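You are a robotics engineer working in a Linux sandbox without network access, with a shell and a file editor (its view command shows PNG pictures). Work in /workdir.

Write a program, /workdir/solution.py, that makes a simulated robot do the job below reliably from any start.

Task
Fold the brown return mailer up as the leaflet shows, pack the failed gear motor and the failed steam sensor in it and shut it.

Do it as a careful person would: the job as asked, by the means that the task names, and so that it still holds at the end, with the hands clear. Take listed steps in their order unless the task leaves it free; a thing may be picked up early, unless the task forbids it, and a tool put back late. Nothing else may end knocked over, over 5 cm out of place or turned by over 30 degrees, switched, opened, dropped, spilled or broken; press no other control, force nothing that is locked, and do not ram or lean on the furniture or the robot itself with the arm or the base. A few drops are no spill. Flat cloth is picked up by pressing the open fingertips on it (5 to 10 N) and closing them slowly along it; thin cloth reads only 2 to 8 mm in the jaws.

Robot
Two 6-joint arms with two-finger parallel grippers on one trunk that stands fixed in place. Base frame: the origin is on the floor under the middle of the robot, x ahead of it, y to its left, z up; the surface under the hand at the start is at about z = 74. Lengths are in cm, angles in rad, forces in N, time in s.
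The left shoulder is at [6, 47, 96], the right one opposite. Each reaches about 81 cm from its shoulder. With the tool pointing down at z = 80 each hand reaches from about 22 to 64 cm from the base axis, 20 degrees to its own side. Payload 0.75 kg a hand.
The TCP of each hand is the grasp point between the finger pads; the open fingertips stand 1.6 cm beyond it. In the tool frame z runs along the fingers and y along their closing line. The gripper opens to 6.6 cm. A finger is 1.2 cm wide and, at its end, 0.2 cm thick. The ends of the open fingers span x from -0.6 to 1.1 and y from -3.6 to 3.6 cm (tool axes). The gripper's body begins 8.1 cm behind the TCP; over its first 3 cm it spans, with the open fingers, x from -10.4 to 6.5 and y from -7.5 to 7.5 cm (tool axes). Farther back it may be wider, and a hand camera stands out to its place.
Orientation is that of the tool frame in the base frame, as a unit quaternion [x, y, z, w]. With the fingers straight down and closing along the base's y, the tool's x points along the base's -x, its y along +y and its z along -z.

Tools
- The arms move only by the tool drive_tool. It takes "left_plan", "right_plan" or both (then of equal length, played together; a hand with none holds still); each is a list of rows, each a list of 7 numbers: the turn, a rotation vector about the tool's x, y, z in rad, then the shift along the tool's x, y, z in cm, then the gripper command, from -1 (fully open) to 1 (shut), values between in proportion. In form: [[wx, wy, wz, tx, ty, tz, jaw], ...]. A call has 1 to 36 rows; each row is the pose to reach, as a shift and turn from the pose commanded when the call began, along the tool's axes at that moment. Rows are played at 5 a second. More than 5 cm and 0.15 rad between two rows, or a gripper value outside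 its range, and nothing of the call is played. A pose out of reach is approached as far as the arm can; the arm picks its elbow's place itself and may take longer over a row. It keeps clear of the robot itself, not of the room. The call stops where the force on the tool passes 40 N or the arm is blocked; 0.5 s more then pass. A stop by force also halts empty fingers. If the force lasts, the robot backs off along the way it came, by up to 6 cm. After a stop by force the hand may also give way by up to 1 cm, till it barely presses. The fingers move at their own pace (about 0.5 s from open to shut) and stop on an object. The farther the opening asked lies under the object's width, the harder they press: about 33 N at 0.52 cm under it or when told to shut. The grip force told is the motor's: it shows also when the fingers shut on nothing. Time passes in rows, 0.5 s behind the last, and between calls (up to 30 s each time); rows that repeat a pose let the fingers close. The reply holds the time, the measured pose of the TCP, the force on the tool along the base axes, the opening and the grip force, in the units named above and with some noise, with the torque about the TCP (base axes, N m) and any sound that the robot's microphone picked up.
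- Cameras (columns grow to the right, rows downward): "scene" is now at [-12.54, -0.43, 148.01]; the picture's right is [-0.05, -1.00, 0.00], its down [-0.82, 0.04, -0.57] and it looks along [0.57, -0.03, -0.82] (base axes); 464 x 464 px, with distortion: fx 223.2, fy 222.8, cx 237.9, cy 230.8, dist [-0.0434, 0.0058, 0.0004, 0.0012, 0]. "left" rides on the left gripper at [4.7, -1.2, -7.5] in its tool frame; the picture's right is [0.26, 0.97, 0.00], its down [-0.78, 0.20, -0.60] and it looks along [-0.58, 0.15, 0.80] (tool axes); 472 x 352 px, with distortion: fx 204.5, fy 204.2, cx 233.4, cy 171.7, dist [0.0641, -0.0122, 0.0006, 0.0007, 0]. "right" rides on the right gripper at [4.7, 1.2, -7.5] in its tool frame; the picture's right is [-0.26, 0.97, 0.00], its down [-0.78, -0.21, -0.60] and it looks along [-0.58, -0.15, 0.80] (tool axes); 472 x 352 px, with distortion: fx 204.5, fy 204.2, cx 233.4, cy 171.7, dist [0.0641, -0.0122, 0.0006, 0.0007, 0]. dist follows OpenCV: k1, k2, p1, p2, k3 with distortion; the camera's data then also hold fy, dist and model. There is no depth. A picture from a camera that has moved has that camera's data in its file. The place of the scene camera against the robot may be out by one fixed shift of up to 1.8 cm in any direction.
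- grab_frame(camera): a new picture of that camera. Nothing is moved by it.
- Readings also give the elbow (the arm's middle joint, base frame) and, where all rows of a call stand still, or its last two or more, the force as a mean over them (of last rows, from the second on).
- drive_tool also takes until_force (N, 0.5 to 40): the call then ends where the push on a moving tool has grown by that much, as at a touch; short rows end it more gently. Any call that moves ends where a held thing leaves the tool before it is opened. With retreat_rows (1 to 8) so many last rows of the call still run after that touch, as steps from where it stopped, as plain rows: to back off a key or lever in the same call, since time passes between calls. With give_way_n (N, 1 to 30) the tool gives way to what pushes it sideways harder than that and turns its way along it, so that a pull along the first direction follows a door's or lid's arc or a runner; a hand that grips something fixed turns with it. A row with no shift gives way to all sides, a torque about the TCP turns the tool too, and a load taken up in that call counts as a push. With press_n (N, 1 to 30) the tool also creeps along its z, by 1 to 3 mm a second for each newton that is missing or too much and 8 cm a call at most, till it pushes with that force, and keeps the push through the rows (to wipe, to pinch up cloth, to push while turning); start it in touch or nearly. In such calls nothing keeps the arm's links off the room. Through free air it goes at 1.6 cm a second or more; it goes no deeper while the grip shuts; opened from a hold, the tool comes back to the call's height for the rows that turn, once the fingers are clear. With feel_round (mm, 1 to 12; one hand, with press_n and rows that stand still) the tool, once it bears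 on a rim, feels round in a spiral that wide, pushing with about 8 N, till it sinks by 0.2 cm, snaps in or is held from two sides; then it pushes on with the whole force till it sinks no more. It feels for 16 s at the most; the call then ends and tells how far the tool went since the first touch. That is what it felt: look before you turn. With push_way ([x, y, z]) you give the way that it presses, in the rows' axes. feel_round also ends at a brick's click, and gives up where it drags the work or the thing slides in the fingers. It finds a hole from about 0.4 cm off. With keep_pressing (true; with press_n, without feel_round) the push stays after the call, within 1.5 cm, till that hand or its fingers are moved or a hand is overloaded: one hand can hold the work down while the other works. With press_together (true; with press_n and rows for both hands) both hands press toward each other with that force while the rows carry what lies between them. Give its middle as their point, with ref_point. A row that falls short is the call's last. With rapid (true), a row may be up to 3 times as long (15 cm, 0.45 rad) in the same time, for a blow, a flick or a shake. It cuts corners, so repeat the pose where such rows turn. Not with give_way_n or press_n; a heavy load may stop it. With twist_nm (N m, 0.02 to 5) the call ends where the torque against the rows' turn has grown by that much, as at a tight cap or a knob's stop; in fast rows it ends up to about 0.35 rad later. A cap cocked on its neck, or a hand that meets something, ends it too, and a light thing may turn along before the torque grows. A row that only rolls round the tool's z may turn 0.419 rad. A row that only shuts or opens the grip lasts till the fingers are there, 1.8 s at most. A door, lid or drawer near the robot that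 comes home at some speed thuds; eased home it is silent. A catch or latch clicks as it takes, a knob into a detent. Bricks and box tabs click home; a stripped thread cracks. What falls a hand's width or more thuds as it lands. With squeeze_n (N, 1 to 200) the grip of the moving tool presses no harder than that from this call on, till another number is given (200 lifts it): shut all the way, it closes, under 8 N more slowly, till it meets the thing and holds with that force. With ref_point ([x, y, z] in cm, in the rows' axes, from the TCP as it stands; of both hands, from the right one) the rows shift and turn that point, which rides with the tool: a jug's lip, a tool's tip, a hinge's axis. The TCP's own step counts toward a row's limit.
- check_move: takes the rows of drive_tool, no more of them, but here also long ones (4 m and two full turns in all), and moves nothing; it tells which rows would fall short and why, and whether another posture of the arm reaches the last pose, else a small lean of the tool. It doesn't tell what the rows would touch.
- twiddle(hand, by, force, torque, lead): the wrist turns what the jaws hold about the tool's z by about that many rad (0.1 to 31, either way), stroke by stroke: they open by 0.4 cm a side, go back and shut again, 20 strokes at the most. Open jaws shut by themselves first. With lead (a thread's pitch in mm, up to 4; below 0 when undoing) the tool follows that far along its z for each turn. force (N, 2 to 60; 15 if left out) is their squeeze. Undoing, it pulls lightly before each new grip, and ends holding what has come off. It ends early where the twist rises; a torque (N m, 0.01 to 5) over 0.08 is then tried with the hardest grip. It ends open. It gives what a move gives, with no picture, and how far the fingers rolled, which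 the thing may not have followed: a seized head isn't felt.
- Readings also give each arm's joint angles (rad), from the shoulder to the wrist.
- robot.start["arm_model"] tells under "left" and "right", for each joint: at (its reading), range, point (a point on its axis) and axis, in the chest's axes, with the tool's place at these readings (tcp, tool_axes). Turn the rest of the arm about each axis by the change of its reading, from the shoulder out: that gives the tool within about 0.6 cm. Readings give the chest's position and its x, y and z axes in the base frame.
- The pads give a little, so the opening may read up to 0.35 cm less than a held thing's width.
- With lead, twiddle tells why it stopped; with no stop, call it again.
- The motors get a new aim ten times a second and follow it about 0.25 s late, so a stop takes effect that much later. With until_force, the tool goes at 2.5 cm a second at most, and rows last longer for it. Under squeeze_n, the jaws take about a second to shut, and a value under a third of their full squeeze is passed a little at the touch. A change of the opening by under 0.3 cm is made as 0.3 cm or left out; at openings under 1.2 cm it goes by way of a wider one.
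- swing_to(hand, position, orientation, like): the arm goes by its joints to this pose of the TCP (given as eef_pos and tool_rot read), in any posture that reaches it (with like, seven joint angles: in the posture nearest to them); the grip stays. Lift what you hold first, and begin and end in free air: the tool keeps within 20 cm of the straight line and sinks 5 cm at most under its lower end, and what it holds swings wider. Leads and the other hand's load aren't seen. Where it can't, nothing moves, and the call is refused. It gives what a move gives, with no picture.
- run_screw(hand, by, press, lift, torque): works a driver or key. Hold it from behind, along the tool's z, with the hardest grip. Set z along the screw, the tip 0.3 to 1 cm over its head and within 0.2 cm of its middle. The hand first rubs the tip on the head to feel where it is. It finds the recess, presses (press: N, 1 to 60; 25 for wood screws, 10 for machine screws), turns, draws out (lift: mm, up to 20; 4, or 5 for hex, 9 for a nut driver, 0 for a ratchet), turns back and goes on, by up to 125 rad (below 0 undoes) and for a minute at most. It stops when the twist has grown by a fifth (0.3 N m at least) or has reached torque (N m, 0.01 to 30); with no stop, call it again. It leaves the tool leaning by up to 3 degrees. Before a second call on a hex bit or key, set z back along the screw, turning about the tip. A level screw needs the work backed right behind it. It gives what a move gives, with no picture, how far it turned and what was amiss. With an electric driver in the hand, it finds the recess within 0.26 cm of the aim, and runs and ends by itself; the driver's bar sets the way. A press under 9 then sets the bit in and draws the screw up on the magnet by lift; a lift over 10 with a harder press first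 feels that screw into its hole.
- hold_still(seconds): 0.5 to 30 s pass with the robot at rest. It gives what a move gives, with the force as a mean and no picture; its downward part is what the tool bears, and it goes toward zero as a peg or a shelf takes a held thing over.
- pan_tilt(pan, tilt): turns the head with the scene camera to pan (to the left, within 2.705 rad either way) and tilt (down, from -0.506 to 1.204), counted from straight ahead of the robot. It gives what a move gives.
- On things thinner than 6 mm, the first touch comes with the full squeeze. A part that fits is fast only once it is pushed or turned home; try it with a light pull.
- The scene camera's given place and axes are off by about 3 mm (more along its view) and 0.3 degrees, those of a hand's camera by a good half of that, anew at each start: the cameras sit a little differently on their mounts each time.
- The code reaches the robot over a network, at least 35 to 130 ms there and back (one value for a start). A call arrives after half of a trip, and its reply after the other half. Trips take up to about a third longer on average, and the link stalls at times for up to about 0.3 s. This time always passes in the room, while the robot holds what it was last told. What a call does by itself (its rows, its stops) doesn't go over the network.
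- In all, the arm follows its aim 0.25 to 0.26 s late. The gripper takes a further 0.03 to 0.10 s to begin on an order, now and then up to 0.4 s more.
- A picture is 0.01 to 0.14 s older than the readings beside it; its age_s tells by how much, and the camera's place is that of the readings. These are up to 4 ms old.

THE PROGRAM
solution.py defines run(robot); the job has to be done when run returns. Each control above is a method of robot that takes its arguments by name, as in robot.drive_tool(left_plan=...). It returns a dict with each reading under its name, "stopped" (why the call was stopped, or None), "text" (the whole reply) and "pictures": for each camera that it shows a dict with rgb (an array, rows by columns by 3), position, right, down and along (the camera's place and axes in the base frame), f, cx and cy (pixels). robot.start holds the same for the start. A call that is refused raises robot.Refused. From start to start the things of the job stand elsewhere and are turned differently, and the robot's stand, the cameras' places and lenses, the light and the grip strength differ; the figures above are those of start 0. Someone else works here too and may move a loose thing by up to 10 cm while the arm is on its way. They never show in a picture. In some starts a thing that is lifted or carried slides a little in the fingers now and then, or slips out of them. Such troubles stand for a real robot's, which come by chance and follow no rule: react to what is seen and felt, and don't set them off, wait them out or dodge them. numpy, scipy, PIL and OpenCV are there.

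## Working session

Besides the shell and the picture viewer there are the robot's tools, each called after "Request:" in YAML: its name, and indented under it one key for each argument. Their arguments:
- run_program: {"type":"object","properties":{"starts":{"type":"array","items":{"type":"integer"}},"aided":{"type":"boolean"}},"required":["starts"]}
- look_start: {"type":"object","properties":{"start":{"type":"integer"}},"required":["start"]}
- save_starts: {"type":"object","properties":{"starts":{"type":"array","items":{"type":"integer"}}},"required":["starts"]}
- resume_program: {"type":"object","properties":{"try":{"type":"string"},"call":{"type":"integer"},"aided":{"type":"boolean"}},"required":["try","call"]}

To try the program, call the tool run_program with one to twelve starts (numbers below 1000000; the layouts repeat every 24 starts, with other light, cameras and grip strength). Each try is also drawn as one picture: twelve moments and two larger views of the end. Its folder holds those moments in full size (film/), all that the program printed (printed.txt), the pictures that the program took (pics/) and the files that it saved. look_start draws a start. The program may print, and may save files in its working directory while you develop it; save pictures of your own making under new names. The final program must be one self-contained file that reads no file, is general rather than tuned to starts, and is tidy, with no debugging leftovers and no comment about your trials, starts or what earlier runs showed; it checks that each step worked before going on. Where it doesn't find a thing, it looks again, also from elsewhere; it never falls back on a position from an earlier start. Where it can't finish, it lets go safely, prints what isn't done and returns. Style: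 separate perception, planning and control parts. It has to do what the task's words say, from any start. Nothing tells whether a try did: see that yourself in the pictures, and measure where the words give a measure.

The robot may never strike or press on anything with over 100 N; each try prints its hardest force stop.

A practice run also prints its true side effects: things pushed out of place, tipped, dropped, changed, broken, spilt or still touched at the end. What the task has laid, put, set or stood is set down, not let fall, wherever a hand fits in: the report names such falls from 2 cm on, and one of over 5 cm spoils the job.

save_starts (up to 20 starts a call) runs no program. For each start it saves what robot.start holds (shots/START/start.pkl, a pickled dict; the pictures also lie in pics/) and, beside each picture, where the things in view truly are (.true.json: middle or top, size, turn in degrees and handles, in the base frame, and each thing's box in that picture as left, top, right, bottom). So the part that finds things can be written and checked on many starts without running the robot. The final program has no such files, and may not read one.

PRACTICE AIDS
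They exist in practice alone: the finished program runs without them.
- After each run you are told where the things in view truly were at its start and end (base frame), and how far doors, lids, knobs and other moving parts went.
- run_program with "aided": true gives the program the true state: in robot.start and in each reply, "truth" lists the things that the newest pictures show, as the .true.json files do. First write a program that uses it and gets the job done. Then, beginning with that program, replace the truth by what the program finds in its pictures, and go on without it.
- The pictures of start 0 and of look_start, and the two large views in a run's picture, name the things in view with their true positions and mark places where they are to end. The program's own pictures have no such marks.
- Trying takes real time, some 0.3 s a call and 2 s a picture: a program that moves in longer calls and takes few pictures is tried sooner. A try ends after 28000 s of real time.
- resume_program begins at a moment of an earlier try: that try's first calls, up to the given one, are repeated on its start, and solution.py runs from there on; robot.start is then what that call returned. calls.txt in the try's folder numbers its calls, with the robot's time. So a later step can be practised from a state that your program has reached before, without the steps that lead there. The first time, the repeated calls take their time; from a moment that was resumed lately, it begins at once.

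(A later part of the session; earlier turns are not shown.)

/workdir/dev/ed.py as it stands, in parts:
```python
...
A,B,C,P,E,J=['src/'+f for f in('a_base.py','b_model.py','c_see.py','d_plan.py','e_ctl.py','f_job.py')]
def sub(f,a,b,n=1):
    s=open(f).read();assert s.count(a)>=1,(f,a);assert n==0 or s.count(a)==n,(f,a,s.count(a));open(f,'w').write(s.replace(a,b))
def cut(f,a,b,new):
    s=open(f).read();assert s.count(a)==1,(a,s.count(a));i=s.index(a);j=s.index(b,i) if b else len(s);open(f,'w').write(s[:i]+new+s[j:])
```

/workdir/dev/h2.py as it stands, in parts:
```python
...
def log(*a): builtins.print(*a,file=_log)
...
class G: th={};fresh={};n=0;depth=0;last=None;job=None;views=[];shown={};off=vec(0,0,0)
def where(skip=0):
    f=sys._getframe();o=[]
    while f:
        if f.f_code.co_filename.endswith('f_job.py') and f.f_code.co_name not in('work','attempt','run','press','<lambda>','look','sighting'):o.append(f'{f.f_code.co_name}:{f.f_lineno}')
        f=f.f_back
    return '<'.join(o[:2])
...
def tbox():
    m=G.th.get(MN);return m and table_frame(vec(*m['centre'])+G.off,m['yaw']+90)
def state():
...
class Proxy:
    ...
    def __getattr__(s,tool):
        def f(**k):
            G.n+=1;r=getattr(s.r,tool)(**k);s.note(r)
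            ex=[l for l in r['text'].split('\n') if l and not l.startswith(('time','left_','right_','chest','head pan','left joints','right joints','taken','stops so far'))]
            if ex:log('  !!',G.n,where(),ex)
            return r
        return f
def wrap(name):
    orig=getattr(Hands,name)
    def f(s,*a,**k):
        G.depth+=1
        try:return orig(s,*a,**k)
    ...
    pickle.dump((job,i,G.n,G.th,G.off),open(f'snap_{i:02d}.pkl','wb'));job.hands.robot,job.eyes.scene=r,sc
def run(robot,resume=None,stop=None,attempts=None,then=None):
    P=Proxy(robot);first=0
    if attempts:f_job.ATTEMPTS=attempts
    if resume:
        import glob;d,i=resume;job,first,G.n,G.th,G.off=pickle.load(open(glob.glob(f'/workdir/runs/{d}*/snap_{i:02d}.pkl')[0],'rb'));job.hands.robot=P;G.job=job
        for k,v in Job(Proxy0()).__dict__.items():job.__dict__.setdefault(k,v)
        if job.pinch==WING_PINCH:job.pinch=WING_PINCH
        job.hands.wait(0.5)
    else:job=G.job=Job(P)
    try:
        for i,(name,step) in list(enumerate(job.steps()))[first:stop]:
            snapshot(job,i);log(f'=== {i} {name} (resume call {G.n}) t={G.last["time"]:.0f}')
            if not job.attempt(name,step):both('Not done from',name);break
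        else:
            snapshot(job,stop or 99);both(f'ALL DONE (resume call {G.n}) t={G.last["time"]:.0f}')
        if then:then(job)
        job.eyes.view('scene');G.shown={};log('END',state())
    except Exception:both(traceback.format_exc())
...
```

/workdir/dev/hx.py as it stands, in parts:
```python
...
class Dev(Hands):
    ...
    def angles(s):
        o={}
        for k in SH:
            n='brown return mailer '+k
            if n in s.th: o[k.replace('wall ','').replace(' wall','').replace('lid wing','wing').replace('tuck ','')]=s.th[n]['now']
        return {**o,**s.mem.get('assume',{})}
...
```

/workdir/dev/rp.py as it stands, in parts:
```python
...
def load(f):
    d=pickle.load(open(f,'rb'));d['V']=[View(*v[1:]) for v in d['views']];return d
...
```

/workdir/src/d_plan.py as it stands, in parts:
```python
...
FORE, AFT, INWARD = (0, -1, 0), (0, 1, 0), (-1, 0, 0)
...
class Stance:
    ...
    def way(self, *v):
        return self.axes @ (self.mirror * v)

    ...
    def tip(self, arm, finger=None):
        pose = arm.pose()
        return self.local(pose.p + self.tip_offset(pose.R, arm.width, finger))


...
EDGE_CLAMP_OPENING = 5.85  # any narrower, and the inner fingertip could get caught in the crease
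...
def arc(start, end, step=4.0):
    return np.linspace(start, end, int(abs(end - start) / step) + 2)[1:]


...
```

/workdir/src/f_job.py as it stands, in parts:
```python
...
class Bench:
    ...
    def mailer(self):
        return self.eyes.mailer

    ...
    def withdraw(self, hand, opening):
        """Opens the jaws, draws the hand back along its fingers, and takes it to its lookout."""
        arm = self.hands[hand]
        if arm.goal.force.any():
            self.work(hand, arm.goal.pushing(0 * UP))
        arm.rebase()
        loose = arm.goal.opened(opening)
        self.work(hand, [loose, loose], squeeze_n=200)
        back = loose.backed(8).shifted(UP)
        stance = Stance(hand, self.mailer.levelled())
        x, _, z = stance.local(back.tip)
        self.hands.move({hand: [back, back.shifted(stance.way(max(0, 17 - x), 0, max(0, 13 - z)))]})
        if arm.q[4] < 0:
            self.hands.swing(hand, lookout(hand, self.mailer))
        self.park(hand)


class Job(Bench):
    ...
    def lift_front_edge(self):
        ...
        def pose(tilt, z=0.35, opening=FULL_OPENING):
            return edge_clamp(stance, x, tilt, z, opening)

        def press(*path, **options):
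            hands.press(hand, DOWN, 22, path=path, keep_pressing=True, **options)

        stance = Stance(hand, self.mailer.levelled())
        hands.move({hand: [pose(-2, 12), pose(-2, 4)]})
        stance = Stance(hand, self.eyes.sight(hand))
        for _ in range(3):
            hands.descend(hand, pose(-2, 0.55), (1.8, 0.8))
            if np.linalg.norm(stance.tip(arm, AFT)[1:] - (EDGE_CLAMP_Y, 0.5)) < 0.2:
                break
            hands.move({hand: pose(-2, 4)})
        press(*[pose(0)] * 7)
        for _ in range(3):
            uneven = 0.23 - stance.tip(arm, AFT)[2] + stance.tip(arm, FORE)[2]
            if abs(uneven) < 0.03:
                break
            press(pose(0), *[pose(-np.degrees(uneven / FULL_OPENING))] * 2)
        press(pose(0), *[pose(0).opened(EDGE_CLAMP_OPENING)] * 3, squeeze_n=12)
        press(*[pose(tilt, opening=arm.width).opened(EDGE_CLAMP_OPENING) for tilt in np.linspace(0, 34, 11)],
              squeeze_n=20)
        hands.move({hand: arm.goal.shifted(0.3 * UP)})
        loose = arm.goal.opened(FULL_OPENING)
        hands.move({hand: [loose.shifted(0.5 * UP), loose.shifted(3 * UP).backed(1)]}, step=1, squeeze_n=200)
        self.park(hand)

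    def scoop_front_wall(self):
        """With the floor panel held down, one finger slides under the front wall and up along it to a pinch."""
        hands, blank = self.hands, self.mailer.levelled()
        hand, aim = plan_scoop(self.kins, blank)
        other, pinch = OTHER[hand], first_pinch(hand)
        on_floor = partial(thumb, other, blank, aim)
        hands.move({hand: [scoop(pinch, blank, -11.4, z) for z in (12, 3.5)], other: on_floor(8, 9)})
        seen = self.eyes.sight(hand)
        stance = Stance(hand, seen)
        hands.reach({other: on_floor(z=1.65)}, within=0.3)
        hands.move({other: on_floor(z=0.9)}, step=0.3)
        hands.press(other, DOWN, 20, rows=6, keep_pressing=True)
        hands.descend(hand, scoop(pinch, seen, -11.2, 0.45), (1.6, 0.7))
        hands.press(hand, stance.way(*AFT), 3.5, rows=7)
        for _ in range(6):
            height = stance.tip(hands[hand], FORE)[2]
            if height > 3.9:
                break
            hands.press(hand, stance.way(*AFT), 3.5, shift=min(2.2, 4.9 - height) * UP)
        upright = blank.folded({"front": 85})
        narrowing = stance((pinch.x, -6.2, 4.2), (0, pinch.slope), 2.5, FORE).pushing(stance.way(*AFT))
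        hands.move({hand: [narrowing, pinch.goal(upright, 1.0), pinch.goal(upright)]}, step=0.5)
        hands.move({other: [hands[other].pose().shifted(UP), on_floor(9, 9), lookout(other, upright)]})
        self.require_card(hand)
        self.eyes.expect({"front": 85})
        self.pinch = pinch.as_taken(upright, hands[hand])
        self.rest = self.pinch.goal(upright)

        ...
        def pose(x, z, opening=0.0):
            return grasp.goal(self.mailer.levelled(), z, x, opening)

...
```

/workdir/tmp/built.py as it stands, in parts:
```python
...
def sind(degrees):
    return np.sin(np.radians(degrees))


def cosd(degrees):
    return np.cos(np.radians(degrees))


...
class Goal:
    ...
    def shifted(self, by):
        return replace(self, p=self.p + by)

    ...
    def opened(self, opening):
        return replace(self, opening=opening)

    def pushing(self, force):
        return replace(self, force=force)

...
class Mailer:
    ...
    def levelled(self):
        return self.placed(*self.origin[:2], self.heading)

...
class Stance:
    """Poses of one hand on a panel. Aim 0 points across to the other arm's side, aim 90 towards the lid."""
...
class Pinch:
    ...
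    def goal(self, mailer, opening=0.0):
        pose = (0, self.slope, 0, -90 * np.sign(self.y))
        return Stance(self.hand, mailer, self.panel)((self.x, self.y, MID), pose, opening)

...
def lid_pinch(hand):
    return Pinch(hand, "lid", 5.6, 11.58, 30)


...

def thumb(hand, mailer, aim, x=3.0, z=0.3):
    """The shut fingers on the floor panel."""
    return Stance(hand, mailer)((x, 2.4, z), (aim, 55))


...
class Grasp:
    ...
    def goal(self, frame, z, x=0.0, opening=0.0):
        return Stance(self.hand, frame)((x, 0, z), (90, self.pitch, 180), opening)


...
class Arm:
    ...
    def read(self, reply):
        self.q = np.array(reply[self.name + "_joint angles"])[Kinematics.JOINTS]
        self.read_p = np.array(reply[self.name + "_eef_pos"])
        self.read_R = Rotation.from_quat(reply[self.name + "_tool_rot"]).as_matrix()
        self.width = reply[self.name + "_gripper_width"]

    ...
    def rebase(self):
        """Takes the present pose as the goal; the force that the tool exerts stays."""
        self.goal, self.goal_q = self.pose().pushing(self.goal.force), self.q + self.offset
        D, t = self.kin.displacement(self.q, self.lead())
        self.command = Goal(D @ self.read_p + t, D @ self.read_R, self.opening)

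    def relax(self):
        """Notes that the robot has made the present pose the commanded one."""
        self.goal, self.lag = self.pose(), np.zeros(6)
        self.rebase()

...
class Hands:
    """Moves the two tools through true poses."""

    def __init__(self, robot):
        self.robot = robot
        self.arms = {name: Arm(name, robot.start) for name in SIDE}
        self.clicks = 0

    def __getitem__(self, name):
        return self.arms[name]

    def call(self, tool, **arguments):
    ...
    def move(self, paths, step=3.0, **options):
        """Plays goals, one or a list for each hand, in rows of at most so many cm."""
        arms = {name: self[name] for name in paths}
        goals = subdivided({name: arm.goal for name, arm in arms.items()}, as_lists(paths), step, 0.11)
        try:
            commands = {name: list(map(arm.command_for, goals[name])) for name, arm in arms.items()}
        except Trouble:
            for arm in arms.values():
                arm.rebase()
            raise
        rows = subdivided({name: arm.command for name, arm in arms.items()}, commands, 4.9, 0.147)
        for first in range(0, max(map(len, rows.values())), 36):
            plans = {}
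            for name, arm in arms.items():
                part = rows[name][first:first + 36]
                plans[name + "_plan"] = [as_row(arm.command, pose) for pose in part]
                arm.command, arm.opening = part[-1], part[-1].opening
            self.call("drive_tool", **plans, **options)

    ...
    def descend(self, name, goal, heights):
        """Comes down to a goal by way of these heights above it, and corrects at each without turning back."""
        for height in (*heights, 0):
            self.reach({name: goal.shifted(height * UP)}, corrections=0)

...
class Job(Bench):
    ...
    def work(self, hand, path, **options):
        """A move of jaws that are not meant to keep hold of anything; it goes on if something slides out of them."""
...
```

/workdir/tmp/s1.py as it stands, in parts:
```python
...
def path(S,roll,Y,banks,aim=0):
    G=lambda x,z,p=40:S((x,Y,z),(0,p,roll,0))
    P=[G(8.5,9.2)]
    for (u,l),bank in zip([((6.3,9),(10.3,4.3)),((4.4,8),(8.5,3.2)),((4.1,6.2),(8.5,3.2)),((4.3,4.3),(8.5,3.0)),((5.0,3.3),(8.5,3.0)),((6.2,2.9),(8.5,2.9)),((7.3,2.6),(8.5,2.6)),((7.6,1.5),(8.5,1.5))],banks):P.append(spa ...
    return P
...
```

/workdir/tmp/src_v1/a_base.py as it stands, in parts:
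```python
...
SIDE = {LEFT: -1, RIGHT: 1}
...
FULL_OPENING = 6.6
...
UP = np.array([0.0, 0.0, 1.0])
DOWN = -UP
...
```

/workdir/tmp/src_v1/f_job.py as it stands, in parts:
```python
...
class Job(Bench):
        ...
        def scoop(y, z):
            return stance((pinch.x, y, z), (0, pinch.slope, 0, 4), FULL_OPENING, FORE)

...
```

View /workdir/tmp/side.png

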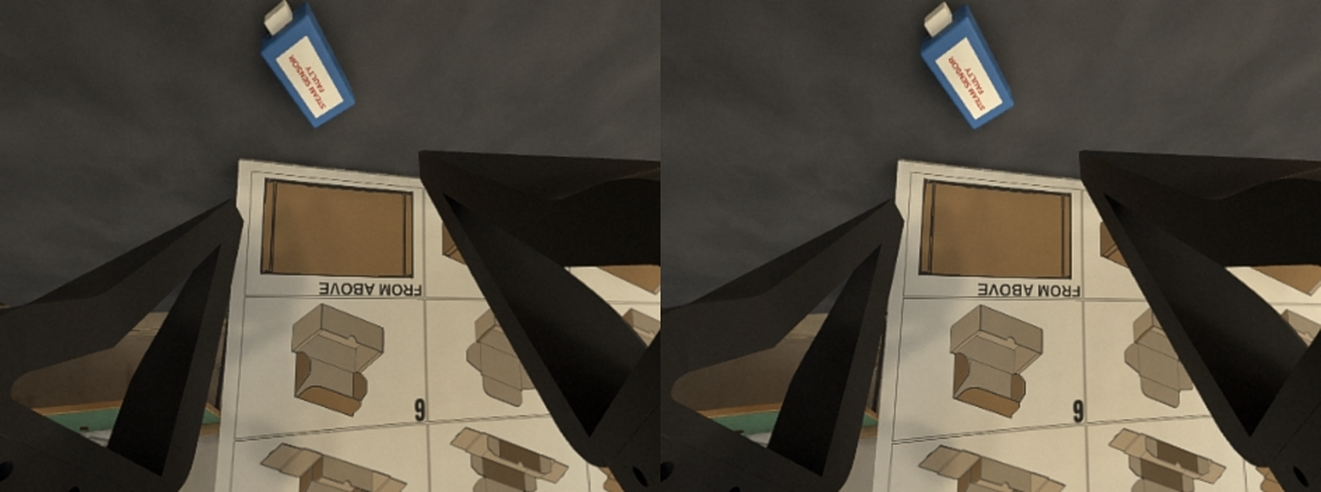

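```bash
cd /workdir; cat dev/ed.py; cat > tmp/e1.py <<'E'
import sys;sys.path.insert(0,'dev')
from ed import *
sub(E,'''    """Moves the two tools through true poses."""
''','''    """Moves the two tools through true poses."""
    ROWS_PER_CALL = 36
''')
sub(E,'rows.values())), 36):','rows.values())), self.ROWS_PER_CALL):')
sub(E,'[first:first + 36]','[first:first + self.ROWS_PER_CALL]')
sub(P,'''def thumb(hand''','''def scooping_path(pinch, mailer):
    """The front finger leans on the raised edge of the front wall and carries it up along its arc."""
    start, aft = mailer.angles["front"], Stance(pinch.hand, mailer).way(*AFT)
    return [scoop(pinch, mailer, -4.9 - 5.8 * cosd(angle), np.clip(5.8 * sind(angle) - 1.1, 0.2, 3.9))
            .pushing(np.interp(angle, (35, 75), (7, 2.5)) * aft) for angle in (start, *arc(start, 75))]


def thumb(hand''')
cut(J,'''        hands.descend(hand, scoop(pinch, seen, -11.2, 0.45)''','''        upright = blank''','''        hands.descend(hand, scoop(pinch, seen, -11.2, 0.4), (1.6, 0.7))
        hands.move({hand: scooping_path(pinch, seen)}, step=0.4)
''')
E
python tmp/e1.py; sed -n 156,184p src/f_job.py
python - <<'E'
import re
f='/workdir/dev/h2.py';s=open(f).read()
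s=s.replace("""            if ex:log('  !!',G.n,where(),ex)
""","""            if ex:log('  !!',G.n,where(),ex)
            if tool=='drive_tool' and Hands.ROWS_PER_CALL<36:
                B=tbox();o=f'     .{G.n}'
                for h in SIDE:
                    if h+'_plan' in k:A=G.job.hands[h];A.read(r);S=Stance(h,B);o+=f' {h[0]} {S.tip(A).round(1)} F{(S.mirror*(S.axes.T@r[h+"_force"])).round().astype(int)} w{A.width}'
                log('    ',' '.join((o+' | '+state()).split()).replace('[ ','['))
""")
s=s.replace("def run(robot,resume=None,stop=None,attempts=None,then=None):","""def split_in(names,n):
    o=Hands.move
    def f(s,*a,**k):
        Hands.ROWS_PER_CALL=n if where().split(':')[0] in names else 36
        try:return o(s,*a,**k)
        finally:Hands.ROWS_PER_CALL=36
    Hands.move=f
def run(robot,resume=None,stop=None,attempts=None,then=None,split=None):
    if split:split_in(*split)""")
open(f,'w').write(s)
E
```

```text
import os;os.chdir('/workdir')
A,B,C,P,E,J=['src/'+f for f in('a_base.py','b_model.py','c_see.py','d_plan.py','e_ctl.py','f_job.py')]
def sub(f,a,b,n=1):
    s=open(f).read();assert s.count(a)>=1,(f,a);assert n==0 or s.count(a)==n,(f,a,s.count(a));open(f,'w').write(s.replace(a,b))
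def cut(f,a,b,new):
    s=open(f).read();assert s.count(a)==1,(a,s.count(a));i=s.index(a);j=s.index(b,i) if b else len(s);open(f,'w').write(s[:i]+new+s[j:])
        self.park(hand)

    def scoop_front_wall(self):
        """With the floor panel held down, one finger slides under the front wall and up along it to a pinch."""
        hands, blank = self.hands, self.mailer.levelled()
        hand, aim = plan_scoop(self.kins, blank)
        other, pinch = OTHER[hand], first_pinch(hand)
        on_floor = partial(thumb, other, blank, aim)
        hands.move({hand: [scoop(pinch, blank, -11.4, z) for z in (12, 3.5)], other: on_floor(8, 9)})
        seen = self.eyes.sight(hand)
        stance = Stance(hand, seen)
        hands.reach({other: on_floor(z=1.65)}, within=0.3)
        hands.move({other: on_floor(z=0.9)}, step=0.3)
        hands.press(other, DOWN, 20, rows=6, keep_pressing=True)
        hands.descend(hand, scoop(pinch, seen, -11.2, 0.4), (1.6, 0.7))
        hands.move({hand: scooping_path(pinch, seen)}, step=0.4)
        upright = blank.folded({"front": 85})
        narrowing = stance((pinch.x, -6.2, 4.2), (0, pinch.slope), 2.5, FORE).pushing(stance.way(*AFT))
        hands.move({hand: [narrowing, pinch.goal(upright, 1.0), pinch.goal(upright)]}, step=0.5)
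        hands.move({other: [hands[other].pose().shifted(UP), on_floor(9, 9), lookout(other, upright)]})
        self.require_card(hand)
        self.eyes.expect({"front": 85})
        self.pinch = pinch.as_taken(upright, hands[hand])
        self.rest = self.pinch.goal(upright)

    def overfold(self, shape, start, newtons):
        """Takes the held wall far over and keeps it there, so that it springs back to upright."""
        hand = self.pinch.hand
        self.hands.move({hand: [self.pinch.goal(shape(a)).pushing(newtons * DOWN) for a in arc(start, OVERFOLD)]})
```

```bash
cd /workdir; cat > tmp/e1.py <<'E'
import sys;sys.path.insert(0,'dev')
from ed import *
cut(J,'''        def press(*path, **options):''','''        stance = Stance(hand, self.mailer.levelled())''','')
cut(J,'''        press(*[pose(0)] * 7)''','''        loose = arm.goal.opened(FULL_OPENING)''','''        hands.move({hand: pose(0).pushing(22 * DOWN)})
        hands.move({hand: [arm.goal.opened(EDGE_CLAMP_OPENING)] * 3}, squeeze_n=12)
        hands.move({hand: [pose(tilt, opening=arm.width).opened(EDGE_CLAMP_OPENING).pushing(22 * DOWN)
                           for tilt in np.linspace(0, 34, 11)]}, squeeze_n=20)
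        hands.move({hand: arm.goal.shifted(0.3 * UP).pushing(0 * UP)})
''')
E
cp src/f_job.py tmp/f_job_press.py; python tmp/e1.py; dev/stub "resume=('080_start16',3),stop=4,attempts=2,split=(['lift_front_edge','scoop_front_wall'],4)"
```

```text
(no output)
```

Request:
resume_program:
  try: "080_start16"
  call: 73
  aided: true

```text
start 16: the program ran to its end; ended at 138 s after 58 calls; force stops 0; side effects: none; picture: runs/081_start16/film.png
truly, at the start (base frame, cm): brown return mailer middle [33.5, 4.6, 74.1], turned -59.0 degrees; failed gear motor middle [45.1, 32.5, 74.9], turned -66.0 degrees; brown return mailer inside top [33.8, 4.8, 74.3], turned -59.0 degrees; failed steam sensor middle [54.2, -23.0, 74.9], turned -141.0 degrees; brown return mailer right front ear middle [32.1, -8.0, 74.1], turned to -0.0 degrees (shut 90.0, open 0.0); brown return mailer right outer wall middle [39.2, -5.1, 74.1], turned to -0.0 degrees (shut 90.0, open 0.0); brown return mailer right wall top middle [40.9, -7.8, 74.1], turned to -0.0 degrees (shut 90.0, open 0.0); brown return mailer right inner wall middle [42.5, -10.5, 74.1], turned to -0.0 degrees (shut 90.0, open 0.0); brown return mailer left lid wing middle [42.0, 20.5, 74.1], turned to 0.0 degrees (shut 90.0, open 0.0); brown return mailer front wall middle [26.8, 0.6, 74.1], turned to 0.0 degrees (shut 90.0, open 0.0); brown return mailer right back ear middle [45.2, -0.2, 74.1], turned to 0.0 degrees (shut 90.0, open 0.0); brown return mailer left back ear middle [34.8, 17.2, 74.1], turned to 0.0 degrees (shut 90.0, open 0.0); brown return mailer back wall middle [40.2, 8.6, 74.1], turned to -0.0 degrees (shut 90.0, open 0.0); brown return mailer lid middle [46.7, 12.5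, 74.1], turned to -0.0 degrees (shut 90.0, open 0.0); brown return mailer tuck flap middle [53.0, 16.2, 74.1], turned to -0.0 degrees (shut 90.0, open 0.0); brown return mailer left inner wall middle [24.4, 19.7, 74.1], turned to -0.0 degrees (shut 90.0, open 0.0)
truly, at the end (base frame, cm): brown return mailer middle [33.5, 4.6, 74.2], turned -59.0 degrees; failed gear motor middle [42.3, 39.1, 74.9], turned -66.0 degrees; brown return mailer inside top [33.8, 4.8, 74.3], turned -59.0 degrees; failed steam sensor middle [41.8, -38.7, 74.9], turned 126.0 degrees; brown return mailer left inner wall middle [24.4, 19.7, 74.2], turned to -0.0 degrees (shut 90.0, open 0.0); brown return mailer right inner wall middle [42.5, -10.5, 74.2], turned to -0.0 degrees (shut 90.0, open 0.0); brown return mailer left wall top middle [26.0, 17.0, 74.2], turned to -0.0 degrees (shut 90.0, open 0.0); brown return mailer right wall top middle [40.9, -7.8, 74.2], turned to -0.0 degrees (shut 90.0, open 0.0); brown return mailer left outer wall middle [27.7, 14.3, 74.2], turned to 0.0 degrees (shut 90.0, open 0.0); brown return mailer right outer wall middle [39.2, -5.0, 74.2], turned to 0.1 degrees (shut 90.0, open 0.0); brown return mailer left front ear middle [21.7, 9.4, 74.2], turned to 0.0 degrees (shut 90.0, open 0.0); brown return mailer left back ear middle [34.9, 17.2, 74.1], turned to -0.0 degrees (shut 90.0, open 0.0); brown return mailer right back ear middle [45.2, -0.2, 74.2], turned to 0.0 degrees (shut 90.0, open 0.0); brown return mailer right front ear middle [32.1, -8.0, 74.2], turned to 0.1 degrees (shut 90.0, open 0.0); brown return mailer left lid wing middle [42.0, 20.5, 74.2], turned to -0.0 degrees (shut 90.0, open 0.0); brown return mailer right lid wing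 middle [51.5, 4.5, 74.2], turned to -0.0 degrees (shut 90.0, open 0.0)
truly, parts that move: brown return mailer right front ear turns from 90 (shut) to 0 (open) degrees: -0 at the start, -0 to 0.1 on the way, 0.1 at the end; brown return mailer right outer wall turns from 90 (shut) to 0 (open) degrees: -0 at the start, -0 to 0.1 on the way, 0.1 at the end; brown return mailer right wall top turns from 90 (shut) to 0 (open) degrees: -0 at the start, -0 to -0 on the way, -0 at the end; brown return mailer right inner wall turns from 90 (shut) to 0 (open) degrees: -0 at the start, -0 to -0 on the way, -0 at the end; brown return mailer left lid wing turns from 90 (shut) to 0 (open) degrees: 0 at the start, 0 to 0 on the way, -0 at the end; brown return mailer front wall turns from 90 (shut) to 0 (open) degrees: 0 at the start, 0 to 0.3 on the way, 0.1 at the end; brown return mailer right back ear turns from 90 (shut) to 0 (open) degrees: 0 at the start, 0 to 0 on the way, 0 at the end; brown return mailer left back ear turns from 90 (shut) to 0 (open) degrees: 0 at the start, 0 to 0 on the way, -0 at the end
Could not fold the front wall up: the front wall's edge did not come up.
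Could not fold the front wall up: the front wall's edge did not come up.
Not done from fold the front wall up
```

```bash
cd /workdir; W=170 dev/lg 081 | sed 's/<fold_front_wall:[0-9]*//'
```

```text
--- /workdir/runs/081_start16
[74] 86s wait | box[33.5, 4.6, 74.1] 31 t0 motor[42.3, 39.1, 74.9] -66 t0 sensor[41.8, -38.7, 74.9] 126 t0
=== 3 fold the front wall up (resume call 74) t=86
[77] LOOK fold_front_wall:191 lr 0.2s ag[0.86, 0.86] d[0.01 0.01 0.09] -0.1  
PLAN plan_edge_clamp 0.1s ['left', -2.8]
     .78 l [7.6 -3.8 14.6] F[7 1 -1] w6.56 |
     .79 l [-2.8 -7.6 11.6] F[10 1 -1] w6.56 |
     .80 l [-3. -7.6 3.7] F[-2 -1 2] w6.56 |
[80] 90s move lift_front_edge:134 | l [-3. -7.6 3.7] e[-0.3 0. -0.2] F[-2 -1 2] w6.56 |
[81] SIGHT lift_front_edge:135 l ag[0.95] d[ 0. -0.  0.] -0.0  tilt[0.1 0.1] 
     .82 l [-2.8 -7.6 2.3] F[-2 0 3] w6.56 |
[82] 91s reach lift_front_edge:137 | l [-2.8 -7.6 2.3] e[-0. 0.1 0.1] F[-2 0 3] w6.56 |
     .83 l [-2.8 -7.7 1.1] F[-3 0 2] w6.56 |
[83] 92s reach lift_front_edge:137 | l [-2.8 -7.7 1.1] e[0. 0. -0.1] F[-3 0 2] w6.56 |
     .84 l [-2.8 -7.7 0.4] F[7 0 2] w6.56 |
[84] 92s reach lift_front_edge:137 | l [-2.8 -7.7 0.4] e[-0. -0. -0.] F[7 0 2] w6.56 |
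     .85 l [-2.9 -7.7 0.4] F[-10 -1 31] w6.56 |
[85] 94s move lift_front_edge:141 | l [-2.9 -7.7 0.4] e[-0.1 0. 0. ] F[-10 -1 31] w6.56 |
     .86 l [-2.8 -7.4 0.4] F[-7 0 31] w6.18 |
[86] 95s move lift_front_edge:142 | l [-2.8 -7.4 0.4] e[-0. 0.2 0. ] F[-7 0 31] w6.18 |
     .87 l [-2.7 -7.2 0.9] F[-13 -1 19] w5.74 |
     .88 l [-2.8 -7. 1.5] F[5 -2 26] w5.65 |
     .89 l [-2.8 -6.7 1.9] F[4 -2 28] w5.59 |
[89] 99s move lift_front_edge:143 | l [-2.8 -6.7 1.9] e[0. 0.2 -0.1] F[4 -2 28] w5.59 |
     .90 l [-2.7 -7. 2.2] F[-1 -1 -1] w5.81 | box[33.5, 4.6, 74.2] 31 t0
[90] 101s move lift_front_edge:145 | l [-2.7 -7. 2.2] e[0.1 -0. -0.1] F[-1 -1 -1] w5.81 |
     .91 l [-2.8 -6.7 5.1] F[-8 2 -4] w6.6 |
     .92 l [-2.7 -6.6 5.8] F[-4 0 -4] w6.6 |
[92] 103s move lift_front_edge:147 | l [-2.7 -6.6 5.8] e[0.1 -0.2 -0.4] F[-4 0 -4] w6.6 |
[93] 105s reach park:35<lift_front_edge:148 | l [18.1 -0. 18.5] e[0.2 -0.1 0.5] F[-5 1 1] w6.6 |
[96] LOOK fold_front_wall:194 lr 0.2s ag[0.85, 0.85] d[ 0.03  0.01 -0.02] -0.1  
## Could not fold the front wall up: the front wall's edge did not come up.
[97] 106s move withdraw:94<recover:485 | l [18.2 -0. 18.5] e[0. -0. -0.] F[-7 1 0] w6.6 |
[98] 108s move withdraw:98<recover:485 | l [22.2 -0.1 26.4] e[0.2 -0.1 -0.1] F[-1 -1 -4] w6.6 |
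[99] 109s reach park:35<withdraw:101 | l [18. 0.2 18. ] e[-0. 0.1 0. ] F[-2 1 4] w6.6 |
[100] 110s move withdraw:94<recover:485 | r [18.2 -0.2 17.1] e[0. 0.1 -0.1] F[0 4 1] w4.49 |
[101] 111s move withdraw:98<recover:485 | r [21.9 -0.2 24.7] e[-0. -0.1 -0.6] F[0 0 -4] w4.49 |
[102] 112s reach park:35<withdraw:101 | r [18. 0.1 18.2] e[-0. 0.1 0.2] F[-1 -2 2] w6.6 |
[105] LOOK fold_front_wall:191 lr 0.2s ag[0.84, 0.84] d[ 0.02  0.03 -0.01] -0.1  
PLAN plan_edge_clamp 0.1s ['left', -2.8]
     .106 l [7.6 -3.6 14.6] F[8 0 -1] w6.6 |
     .107 l [-2.7 -7.4 11.5] F[11 2 -1] w6.6 |
     .108 l [-2.9 -7.4 3.7] F[-2 0 2] w6.6 |
[108] 117s move lift_front_edge:134 | l [-2.9 -7.4 3.7] e[-0.1 0.3 -0.2] F[-2 0 2] w6.6 |
[109] SIGHT lift_front_edge:135 l ag[0.9] d[ 0.05 -0.07 -0.15] 0.1  tilt[0.1 0.1] 
     .110 l [-2.9 -7.6 2.2] F[-2 -1 1] w6.6 |
[110] 118s reach lift_front_edge:137 | l [-2.9 -7.6 2.2] e[-0. 0.1 0. ] F[-2 -1 1] w6.6 |
     .111 l [-2.9 -7.7 1.2] F[-2 0 2] w6.6 |
[111] 118s reach lift_front_edge:137 | l [-2.9 -7.7 1.2] e[0. -0. 0.] F[-2 0 2] w6.6 |
     .112 l [-2.9 -7.7 0.3] F[-2 -1 3] w6.6 | box[33.5, 4.6, 74.1] 31 t0
[112] 119s reach lift_front_edge:137 | l [-2.9 -7.7 0.3] e[0. -0. -0.1] F[-2 -1 3] w6.6 |
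     .113 l [-2.9 -7.6 0.4] F[-8 0 35] w6.6 |
[113] 120s move lift_front_edge:141 | l [-2.9 -7.6 0.4] e[0. 0. 0.1] F[-8 0 35] w6.6 |
     .114 l [-2.9 -7.4 0.4] F[1 0 32] w6.2 |
[114] 122s move lift_front_edge:142 | l [-2.9 -7.4 0.4] e[0. 0.2 0.1] F[1 0 32] w6.2 |
     .115 l [-2.8 -7.2 0.9] F[-8 -1 23] w5.74 |
     .116 l [-2.9 -7. 1.5] F[5 -1 30] w5.65 |
     .117 l [-2.8 -6.7 2. ] F[7 -1 30] w5.59 |
[117] 126s move lift_front_edge:143 | l [-2.8 -6.7 2. ] e[0. 0.2 -0. ] F[7 -1 30] w5.59 |
     .118 l [-3. -6.9 2.2] F[-3 0 -2] w5.83 | box[33.5, 4.6, 74.2] 31 t0
[118] 127s move lift_front_edge:145 | l [-3. -6.9 2.2] e[-0.1 0.1 -0.1] F[-3 0 -2] w5.83 |
     .119 l [-2.7 -6.7 4.7] F[-1 0 -5] w6.6 |
     .120 l [-2.7 -6.6 5.6] F[-3 0 -4] w6.6 |
[120] 129s move lift_front_edge:147 | l [-2.7 -6.6 5.6] e[0.1 -0.3 -0.5] F[-3 0 -4] w6.6 |
[121] 131s reach park:35<lift_front_edge:148 | l [18. -0.1 18.4] e[0. -0.2 0.4] F[-5 1 0] w6.6 |
[124] LOOK fold_front_wall:194 lr 0.2s ag[0.84, 0.83] d[ 0.03  0.03 -0.01] -0.1  
## Could not fold the front wall up: the front wall's edge did not come up.
[125] 132s move withdraw:94<recover:485 | l [18.1 -0. 18.5] e[0.1 0.1 0. ] F[-5 1 -1] w6.6 |
[126] 134s move withdraw:98<recover:485 | l [22.2 0. 26.4] e[0.2 0.1 -0.1] F[-1 0 -5] w6.6 |
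[127] 135s reach park:35<withdraw:101 | l [18. -0.1 17.9] e[-0. -0.1 -0.1] F[-1 0 2] w6.6 |
[128] 136s move withdraw:94<recover:485 | r [18. 0. 17.8] e[-0. 0. 0.] F[0 -4 -1] w6.6 |
[129] 137s move withdraw:98<recover:485 | r [21.7 0.1 26.1] e[0.1 0. 0.2] F[0 1 -3] w6.6 |
[130] 138s reach park:35<withdraw:101 | r [18. 0.1 18.2] e[0. 0.1 0.2] F[0 1 2] w6.6 |
## Not done from fold the front wall up
END box[33.5, 4.6, 74.2] 31 t0 motor[42.3, 39.1, 74.9] -66 t0 sensor[41.8, -38.7, 74.9] 126 t0
```

```bash
cd /workdir; cat > tmp/e1.py <<'E'
import sys;sys.path.insert(0,'dev')
from ed import *
sub(J,'pose(0).pushing(22 * DOWN)','pose(-2).pushing(20 * DOWN)')
sub(J,'.opened(EDGE_CLAMP_OPENING).pushing(22 * DOWN)','.opened(EDGE_CLAMP_OPENING).pushing(20 * DOWN)')
sub(J,'np.linspace(0, 34, 11)','np.linspace(-2, 33, 11)')
E
python tmp/e1.py; dev/stub "resume=('080_start16',3),stop=4,attempts=1,split=(['lift_front_edge','scoop_front_wall'],3)"
```

```text
(no output)
```

Request:
resume_program:
  try: "080_start16"
  call: 73
  aided: true

```text
start 16: the program ran to its end; ended at 170 s after 64 calls; force stops 0; side effects: wr box front is still touched; picture: runs/082_start16/film.png
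truly, at the start (base frame, cm): brown return mailer middle [33.5, 4.6, 74.1], turned -59.0 degrees; failed gear motor middle [45.1, 32.5, 74.9], turned -66.0 degrees; brown return mailer inside top [33.8, 4.8, 74.3], turned -59.0 degrees; failed steam sensor middle [54.2, -23.0, 74.9], turned -141.0 degrees; brown return mailer right front ear middle [32.1, -8.0, 74.1], turned to -0.0 degrees (shut 90.0, open 0.0); brown return mailer right outer wall middle [39.2, -5.1, 74.1], turned to -0.0 degrees (shut 90.0, open 0.0); brown return mailer right wall top middle [40.9, -7.8, 74.1], turned to -0.0 degrees (shut 90.0, open 0.0); brown return mailer right inner wall middle [42.5, -10.5, 74.1], turned to -0.0 degrees (shut 90.0, open 0.0); brown return mailer left lid wing middle [42.0, 20.5, 74.1], turned to 0.0 degrees (shut 90.0, open 0.0); brown return mailer front wall middle [26.8, 0.6, 74.1], turned to 0.0 degrees (shut 90.0, open 0.0); brown return mailer right back ear middle [45.2, -0.2, 74.1], turned to 0.0 degrees (shut 90.0, open 0.0); brown return mailer left back ear middle [34.8, 17.2, 74.1], turned to 0.0 degrees (shut 90.0, open 0.0); brown return mailer back wall middle [40.2, 8.6, 74.1], turned to -0.0 degrees (shut 90.0, open 0.0); brown return mailer lid middle [46.7, 12.5, 74.1], turned to -0.0 degrees (shut 90.0, open 0.0); brown return mailer tuck flap middle [53.0, 16.2, 74.1], turned to -0.0 degrees (shut 90.0, open 0.0); brown return mailer left inner wall middle [24.4, 19.7, 74.1], turned to -0.0 degrees (shut 90.0, open 0.0)
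truly, at the end (base frame, cm): brown return mailer middle [33.7, -3.5, 74.2], turned -110.0 degrees; failed gear motor middle [42.3, 39.1, 74.9], turned -66.0 degrees; brown return mailer inside top [34.0, -3.6, 74.3], turned -110.0 degrees; failed steam sensor middle [41.8, -38.7, 74.9], turned 126.0 degrees; brown return mailer front wall middle [28.8, -1.7, 77.0], turned to 85.4 degrees (shut 90.0, open 0.0); brown return mailer right front ear middle [25.1, -11.1, 76.9], turned to -6.5 degrees (shut 90.0, open 0.0); brown return mailer right outer wall middle [29.7, -14.0, 74.2], turned to 0.2 degrees (shut 90.0, open 0.0); brown return mailer left front ear middle [32.2, 7.9, 76.9], turned to -6.5 degrees (shut 90.0, open 0.0); brown return mailer right wall top middle [28.6, -17.0, 74.2], turned to 0.0 degrees (shut 90.0, open 0.0); brown return mailer back wall middle [41.0, -6.2, 74.2], turned to -0.0 degrees (shut 90.0, open 0.0); brown return mailer right back ear middle [37.3, -15.6, 74.2], turned to 1.0 degrees (shut 90.0, open 0.0); brown return mailer left outer wall middle [37.6, 7.1, 74.2], turned to 0.0 degrees (shut 90.0, open 0.0); brown return mailer right inner wall middle [27.5, -20.0, 74.2], turned to -0.0 degrees (shut 90.0, open 0.0); brown return mailer left wall top middle [38.7, 10.1, 74.2], turned to -0.0 degrees (shut 90.0, open 0.0); brown return mailer left back ear middle [44.4, 3.3, 74.2], turned to 0.3 degrees (shut 90.0, open 0.0); brown return mailer left inner wall middle [39.8, 13.1, 74.2], turned to -0.0 degrees (shut 90.0, open 0.0)
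truly, parts that move: brown return mailer right front ear turns from 90 (shut) to 0 (open) degrees: -0 at the start, -17.7 to -0 on the way, -6.5 at the end; brown return mailer right outer wall turns from 90 (shut) to 0 (open) degrees: -0 at the start, -0 to 1 on the way, 0.2 at the end; brown return mailer right wall top turns from 90 (shut) to 0 (open) degrees: -0 at the start, -0 to -0 on the way, 0 at the end; brown return mailer right inner wall turns from 90 (shut) to 0 (open) degrees: -0 at the start, -0 to -0 on the way, -0 at the end; brown return mailer left lid wing turns from 90 (shut) to 0 (open) degrees: 0 at the start, 0 to 0 on the way, 0 at the end; brown return mailer front wall turns from 90 (shut) to 0 (open) degrees: 0 at the start, 0 to 144.4 on the way, 85.4 at the end; brown return mailer right back ear turns from 90 (shut) to 0 (open) degrees: 0 at the start, 0 to 1 on the way, 1 at the end; brown return mailer left back ear turns from 90 (shut) to 0 (open) degrees: 0 at the start, 0 to 0.3 on the way, 0.3 at the end
ALL DONE (resume call 136) t=170
```

```bash
cd /workdir; W=170 dev/lg 082 | sed 's/<fold_front_wall:[0-9]*//' | grep -v "reach\|withdraw" | sed -n '/SIGHT/,$p'
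```

```text
[82] SIGHT lift_front_edge:135 l ag[0.93] d[0.04 0.01 0.03] -0.0  tilt[0.1 0.1] 
     .83 l [-2.9 -7.6 2.2] F[-3 0 2] w6.56 |
     .84 l [-2.7 -7.6 1.3] F[-3 0 2] w6.56 |
     .85 l [-2.7 -7.6 0.4] F[9 0 3] w6.56 |
     .86 l [-2.8 -7.6 0.2] F[4 0 30] w6.58 |
[86] 94s move lift_front_edge:141 | l [-2.8 -7.6 0.2] e[0. 0. -0.] F[4 0 30] w6.58 |
     .87 l [-2.8 -7.4 0.2] F[5 0 30] w6.25 |
[87] 99s move lift_front_edge:142 | l [-2.8 -7.4 0.2] e[0. 0.2 0. ] F[5 0 30] w6.25 |
     .88 l [-2.7 -7.4 0.6] F[-11 -1 19] w6.23 | F=7
     .89 l [-2.7 -7.3 1.2] F[-6 -1 22] w6.16 | F=18
     .90 l [-2.8 -7.1 1.7] F[9 -3 28] w6.09 | F=30
     .91 l [-2.7 -6.9 2. ] F[8 -3 27] w6.03 | F=37
[91] 104s move lift_front_edge:143 | l [-2.7 -6.9 2. ] e[0. -0. -0.] F[8 -3 27] w6.03 |
     .92 l [-2.9 -7. 2.2] F[-3 1 -2] w5.85 | box[33.5, 4.6, 74.2] 31 t0 F=13
[92] 105s move lift_front_edge:145 | l [-2.9 -7. 2.2] e[-0.1 -0.1 -0.1] F[-3 1 -2] w5.85 |
     .93 l [-2.9 -6.8 4.1] F[-8 0 -4] w6.56 |
     .94 l [-2.7 -6.7 5.5] F[-1 0 -5] w6.56 |
[94] 107s move lift_front_edge:147 | l [-2.7 -6.7 5.5] e[0.1 -0.2 -0.7] F[-1 0 -5] w6.56 |
[98] LOOK fold_front_wall:194 lr 0.1s ag[0.83, 0.84] d[ 0.06  0.04 -0.04] -0.2  
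PLAN plan_scoop 0.2s ['right', -25]
     .99 l [13.9 1.2 14.5] F[5 -1 1] w3.76 r [11.3 -3.8 14.4] F[-1 10 -2] w4.88 |
     .100 l [9.5 2.1 10.8] F[5 -2 1] w0.9 r [4.7 -7.1 12.3] F[-3 6 0] w6.12 |
     .101 l [7.9 2.5 9.5] F[6 -3 1] w0.0 r [2.5 -8.2 6.3] F[-1 0 3] w6.6 |
     .102 l [7.9 2.5 9.5] F[5 -1 0] w0.0 r [2.5 -8.2 3.4] F[-1 0 3] w6.6 |
[102] 114s move scoop_front_wall:156 | r [2.5 -8.2 3.4] e[-0.3 -0.1 -0.3] F[-1 0 3] w6.6 | l [7.9 2.5 9.5] e[-0.1 -0. 0.5] F[5 -1 0] w0.0 |
[103] SIGHT scoop_front_wall:157 r ag[0.71] d[-0.01  0.13 -0.12] -0.2  tilt[0.1 0.1] 
     .104 l [4.3 2.6 3.7] F[5 -1 4] w0.0 |
     .105 l [3. 2.7 1.7] F[5 -1 3] w0.0 |
     .106 l [2.9 2.7 1.1] F[5 0 3] w0.0 |
[106] 117s move scoop_front_wall:160 | l [2.9 2.7 1.1] e[-0.1 0.2 0.1] F[5 0 3] w0.0 |
[107] 119s press scoop_front_wall:161 | l [2.6 2.7 0.9] e[-0. 0. 0.] F[15 -1 20] w0.0 | box[33.5, 4.6, 74.1] 31 t0
     .108 r [2.7 -7.7 2.3] F[3 -7 2] w6.6 |
     .109 r [2.5 -7.8 1.4] F[-1 1 1] w6.6 |
     .110 r [2.8 -7.9 0.4] F[2 -4 3] w6.6 |
     .111 r [3.1 -7.2 0.6] F[4 -14 2] w6.6 | box[33.6, 4.6, 74.1] 31 t0
     .112 r [3.1 -7.1 0.9] F[3 -13 -1] w6.6 | F=17
     .113 r [3. -7. 1.2] F[3 -11 -3] w6.6 | box[33.7, 4.5, 74.1] 31 t0 F=20
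     .114 r [3. -6.8 1.5] F[2 -12 -1] w6.6 | F=24
     .115 r [3. -6.5 2. ] F[3 -13 -1] w6.6 | F=30
     .116 r [3. -6.1 2.7] F[5 -15 2] w6.6 | F=38
     .117 r [2.9 -5.3 3.3] F[4 -11 2] w6.6 | F=49
     .118 r [2.9 -4.5 3.9] F[5 -12 2] w6.6 | F=58
     .119 r [2.8 -3.8 4.1] F[4 -12 2] w6.6 | box[33.8, 4.5, 74.1] 31 t0 F=66
     .120 r [2.7 -3.2 4. ] F[5 -12 3] w6.6 | F=73
[120] 133s move scoop_front_wall:163 | r [2.7 -3.2 4. ] e[0.2 0. -0.1] F[5 -12 3] w6.6 |
     .121 r [2.7 -4.7 3.6] F[-4 6 -4] w3.52 |
     .122 r [2.7 -5.4 3.4] F[-6 11 0] w0.2 | box[33.8, 4.5, 74.2] 31 t0 F=83
[122] 136s move scoop_front_wall:166 | r [2.7 -5.4 3.4] e[0.1 0. -0.5] F[-6 11 0] w0.2 |
     .123 l [6. 2.2 6.1] F[-6 1 -5] w0.0 | box[33.8, 4.5, 74.2] 31 t1
     .124 l [11.1 1.7 11.5] F[-6 1 -3] w1.3 |
     .125 l [16.5 0.4 17. ] F[-7 0 -1] w5.3 | box[33.8, 4.4, 74.2] 31 t1
     .126 l [18.4 0. 18.9] F[-6 1 0] w6.6 | box[33.8, 4.4, 74.3] 31 t1
[126] 141s move scoop_front_wall:167 | l [18.4 0. 18.9] e[0.1 0. 0.9] F[-6 1 0] w6.6 |
[127] 142s move carry:63 | r [2.6 -5.3 3.8] e[0.2 -0.2 -0.5] F[-3 4 -3] w0.2 | box[33.7, 4.1, 74.3] 31 t2
[128] 145s move carry:64 | r [2.6 -5.5 4.1] e[0.1 0.2 -0.2] F[-7 1 -4] w0.2 | l [18.2 0.1 18.4] e[-0.1 -0.3 0.4] F[2 -7 -1] w6.6 | box[33.8, -3.4, 74.
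[131] 147s move bear:71<carry:68 | r [2.7 -5.5 3.5] e[-0. 0.1 -0.2] F[-4 1 9] w0.2 | box[33.7, -3.4, 74.2] -20 t0
[133] LOOK fold_front_wall:201 l 0.1s ag[0.9] d[-0.04  0.04 -0.02] 0.5  
[134] 151s move overfold:176 | r [2.7 -2.2 2.2] e[0. -0.2 0. ] F[5 -3 18] w0.22 | box[33.6, -3.3, 74.1] -19 t0 F=141 lfe=-6 rfe=-6
[135] 167s wait overfold:178 | F=144 lfe=-18 rfe=-18
[136] 170s move overfold:179 | r [2.6 -5.2 3.5] e[-0. -0. -0.2] F[-6 0 -1] w0.18 | box[33.6, -3.5, 74.2] -21 t0 F=86 lfe=-6 rfe=-6
## ALL DONE (resume call 136) t=170
END box[33.7, -3.5, 74.2] -20 t0 F=85 lfe=-6 rfe=-6 motor[42.3, 39.1, 74.9] -66 t0 sensor[41.8, -38.7, 74.9] 126 t0
```

```bash
cd /workdir; cat >> dev/x.py <<'E'

def jam(job):
    import pickle,h2
    job.eyes.mailer=pickle.load(open('/workdir/runs/080_start2/look_289.pkl','rb'))['out']
    H=job.hands;job.pinch=lid_pinch(RIGHT)
    for h in SIDE:H[h].opening=H[h].width if h==LEFT else 0;H[h].relax()
    job.rest=H[RIGHT].goal;H[RIGHT].goal=job.rest.pushing(10*DOWN);H[RIGHT].rebase()
    st=Stance(LEFT,job.mailer.levelled())
    def shut(p): return st((8,-1.1,3),(0,p,-90,19),0)
    job.work(LEFT,[shut(90)]*3,squeeze_n=200)
    for p in(84,78,90,96,84,78,90):
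        job.work(LEFT,[shut(p)])
    along=shut(90).R[:,2]
    job.work(LEFT,shut(90).shifted(.5*along).pushing(20*along),step=.15)
E
head -12 dev/x.py; dev/xs 080_start2 10 x.jam
```

```text
from h2 import *
def truepose(job,hand,B,tag=''):
    v=job.eyes.view(hand);F=tangles().get('front',0)
    m,ag,left=c_see.fit([v],B.folded({'front':F}),doubt(0.7,3,0.7,3,dict(dict.fromkeys(CREASES,0.1),front=2)),job.eyes.errors,reaches=(1,0.7,0.5,0.4,0.3))
    A=job.hands[hand];g=A.pose();R=B.axes@m.axes.T;t=replace(g,p=B.origin+R@(g.p-m.origin),R=R@g.R)
    S=Stance(hand,B);T=lambda g,f:S.local(g.p+S.tip_offset(g.R,A.width,f))[1:]
    log(f'   TP {tag} ag{ag:.2f} sd{left[2]:.2f},{np.degrees(left[3:5])} read in{T(g,AFT)} out{T(g,FORE)} | seen in{T(t,AFT)} out{T(t,FORE)} w{A.width} F={F}')
def lift(job,variants=((0.23,10,10,16),(0.23,10,5,16),(0.33,10,5,16),(0.40,12,5,16))):
  hands=job.hands
  for step,sq,sq2,N in variants:
    B=job.look().levelled();hand,x=plan_edge_clamp(job.kins,B);arm=hands[hand];stance=Stance(hand,B);log('--- variant',step,sq,sq2,N)
    pose=lambda tilt,z=0.35,opening=FULL_OPENING:edge_clamp(stance,x,tilt,z,opening)
=== 10 roll the left side wall in (resume call 267) t=368
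```

Request:
resume_program:
  try: "080_start2"
  call: 298
  aided: true

```text
start 2: the program ran to its end; ended at 421 s after 11 calls; force stops 0; side effects: wr box lid is still touched; wr box left side is still touched; wr box left inner is still touched; wr box flap is still touched; picture: runs/083_start2/film.png
truly, at the start (base frame, cm): brown return mailer middle [39.8, -1.9, 74.1], turned -121.0 degrees; failed gear motor middle [48.8, 31.7, 74.9], turned 27.0 degrees; brown return mailer inside top [40.2, -2.1, 74.3], turned -121.0 degrees; failed steam sensor middle [36.8, -23.9, 74.9], turned -167.0 degrees; brown return mailer right inner wall middle [30.7, -17.0, 74.1], turned to -0.0 degrees (shut 90.0, open 0.0); brown return mailer right wall top middle [32.3, -14.3, 74.1], turned to -0.0 degrees (shut 90.0, open 0.0); brown return mailer right back ear middle [41.2, -14.5, 74.1], turned to 0.0 degrees (shut 90.0, open 0.0); brown return mailer right outer wall middle [34.0, -11.5, 74.1], turned to -0.0 degrees (shut 90.0, open 0.0); brown return mailer right lid wing middle [48.2, -17.9, 74.1], turned to 0.0 degrees (shut 90.0, open 0.0); brown return mailer right front ear middle [28.1, -6.6, 74.1], turned to -0.0 degrees (shut 90.0, open 0.0); brown return mailer back wall middle [46.5, -5.9, 74.1], turned to -0.0 degrees (shut 90.0, open 0.0); brown return mailer lid middle [53.1, -9.9, 74.1], turned to -0.0 degrees (shut 90.0, open 0.0); brown return mailer front wall middle [33.2, 2.1, 74.1], turned to 0.0 degrees (shut 90.0, open 0.0); brown return mailer left front ear middle [38.5, 10.7, 74.1], turned to -0.0 degrees (shut 90.0, open 0.0); brown return mailer tuck flap middle [59.3, -13.6, 74.1], turned to -0.0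 degrees (shut 90.0, open 0.0); brown return mailer left back ear middle [51.6, 2.8, 74.1], turned to 0.0 degrees (shut 90.0, open 0.0)
truly, at the end (base frame, cm): brown return mailer middle [34.3, 0.2, 74.1], turned -92.0 degrees; failed gear motor middle [42.6, 39.2, 74.9], turned 27.0 degrees; brown return mailer inside top [34.7, 0.2, 74.3], turned -92.0 degrees; failed steam sensor middle [42.5, -39.0, 74.9], turned 126.0 degrees; brown return mailer left inner wall middle [34.7, 7.9, 77.2], turned to 98.7 degrees (shut 90.0, open 0.0); brown return mailer left outer wall middle [34.7, 8.5, 77.1], turned to 90.4 degrees (shut 90.0, open 0.0); brown return mailer left wall top middle [34.7, 8.2, 80.0], turned to 81.7 degrees (shut 90.0, open 0.0); brown return mailer left front ear middle [31.9, 8.3, 76.9], turned to 89.8 degrees (shut 90.0, open 0.0); brown return mailer right lid wing middle [39.5, -9.3, 84.7], turned to 0.1 degrees (shut 90.0, open 0.0); brown return mailer left back ear middle [37.6, 8.1, 77.0], turned to 89.8 degrees (shut 90.0, open 0.0); brown return mailer right back ear middle [36.9, -7.9, 77.0], turned to 89.4 degrees (shut 90.0, open 0.0); brown return mailer right wall top middle [34.0, -7.8, 80.0], turned to 82.5 degrees (shut 90.0, open 0.0); brown return mailer right inner wall middle [34.0, -7.4, 77.2], turned to 96.7 degrees (shut 90.0, open 0.0); brown return mailer right outer wall middle [34.0, -8.1, 77.1], turned to 89.5 degrees (shut 90.0, open 0.0); brown return mailer lid middle [39.9, 0.0, 84.7], turned to -3.2 degrees (shut 90.0, open 0.0); brown return mailer back wall middle [39.4, 0.0, 77.1], turned to 87.8 degrees (shut 90.0, open 0.0)
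truly, parts that move: brown return mailer right inner wall turns from 90 (shut) to 0 (open) degrees: -0 at the start, -0 to 110.4 on the way, 96.7 at the end; brown return mailer right wall top turns from 90 (shut) to 0 (open) degrees: -0 at the start, -0 to 86.8 on the way, 82.5 at the end; brown return mailer right back ear turns from 90 (shut) to 0 (open) degrees: 0 at the start, -23.5 to 172 on the way, 89.4 at the end; brown return mailer right outer wall turns from 90 (shut) to 0 (open) degrees: -0 at the start, -0 to 91.1 on the way, 89.5 at the end; brown return mailer right lid wing turns from 90 (shut) to 0 (open) degrees: 0 at the start, 0 to 0.1 on the way, 0.1 at the end; brown return mailer right front ear turns from 90 (shut) to 0 (open) degrees: -0 at the start, -17.7 to 172 on the way, 89.4 at the end; brown return mailer back wall turns from 90 (shut) to 0 (open) degrees: -0 at the start, -0 to 139.4 on the way, 87.8 at the end; brown return mailer lid turns from 90 (shut) to 0 (open) degrees: -0 at the start, -3.7 to 4.6 on the way, -3.2 at the end
ALL DONE (resume call 268) t=410
```

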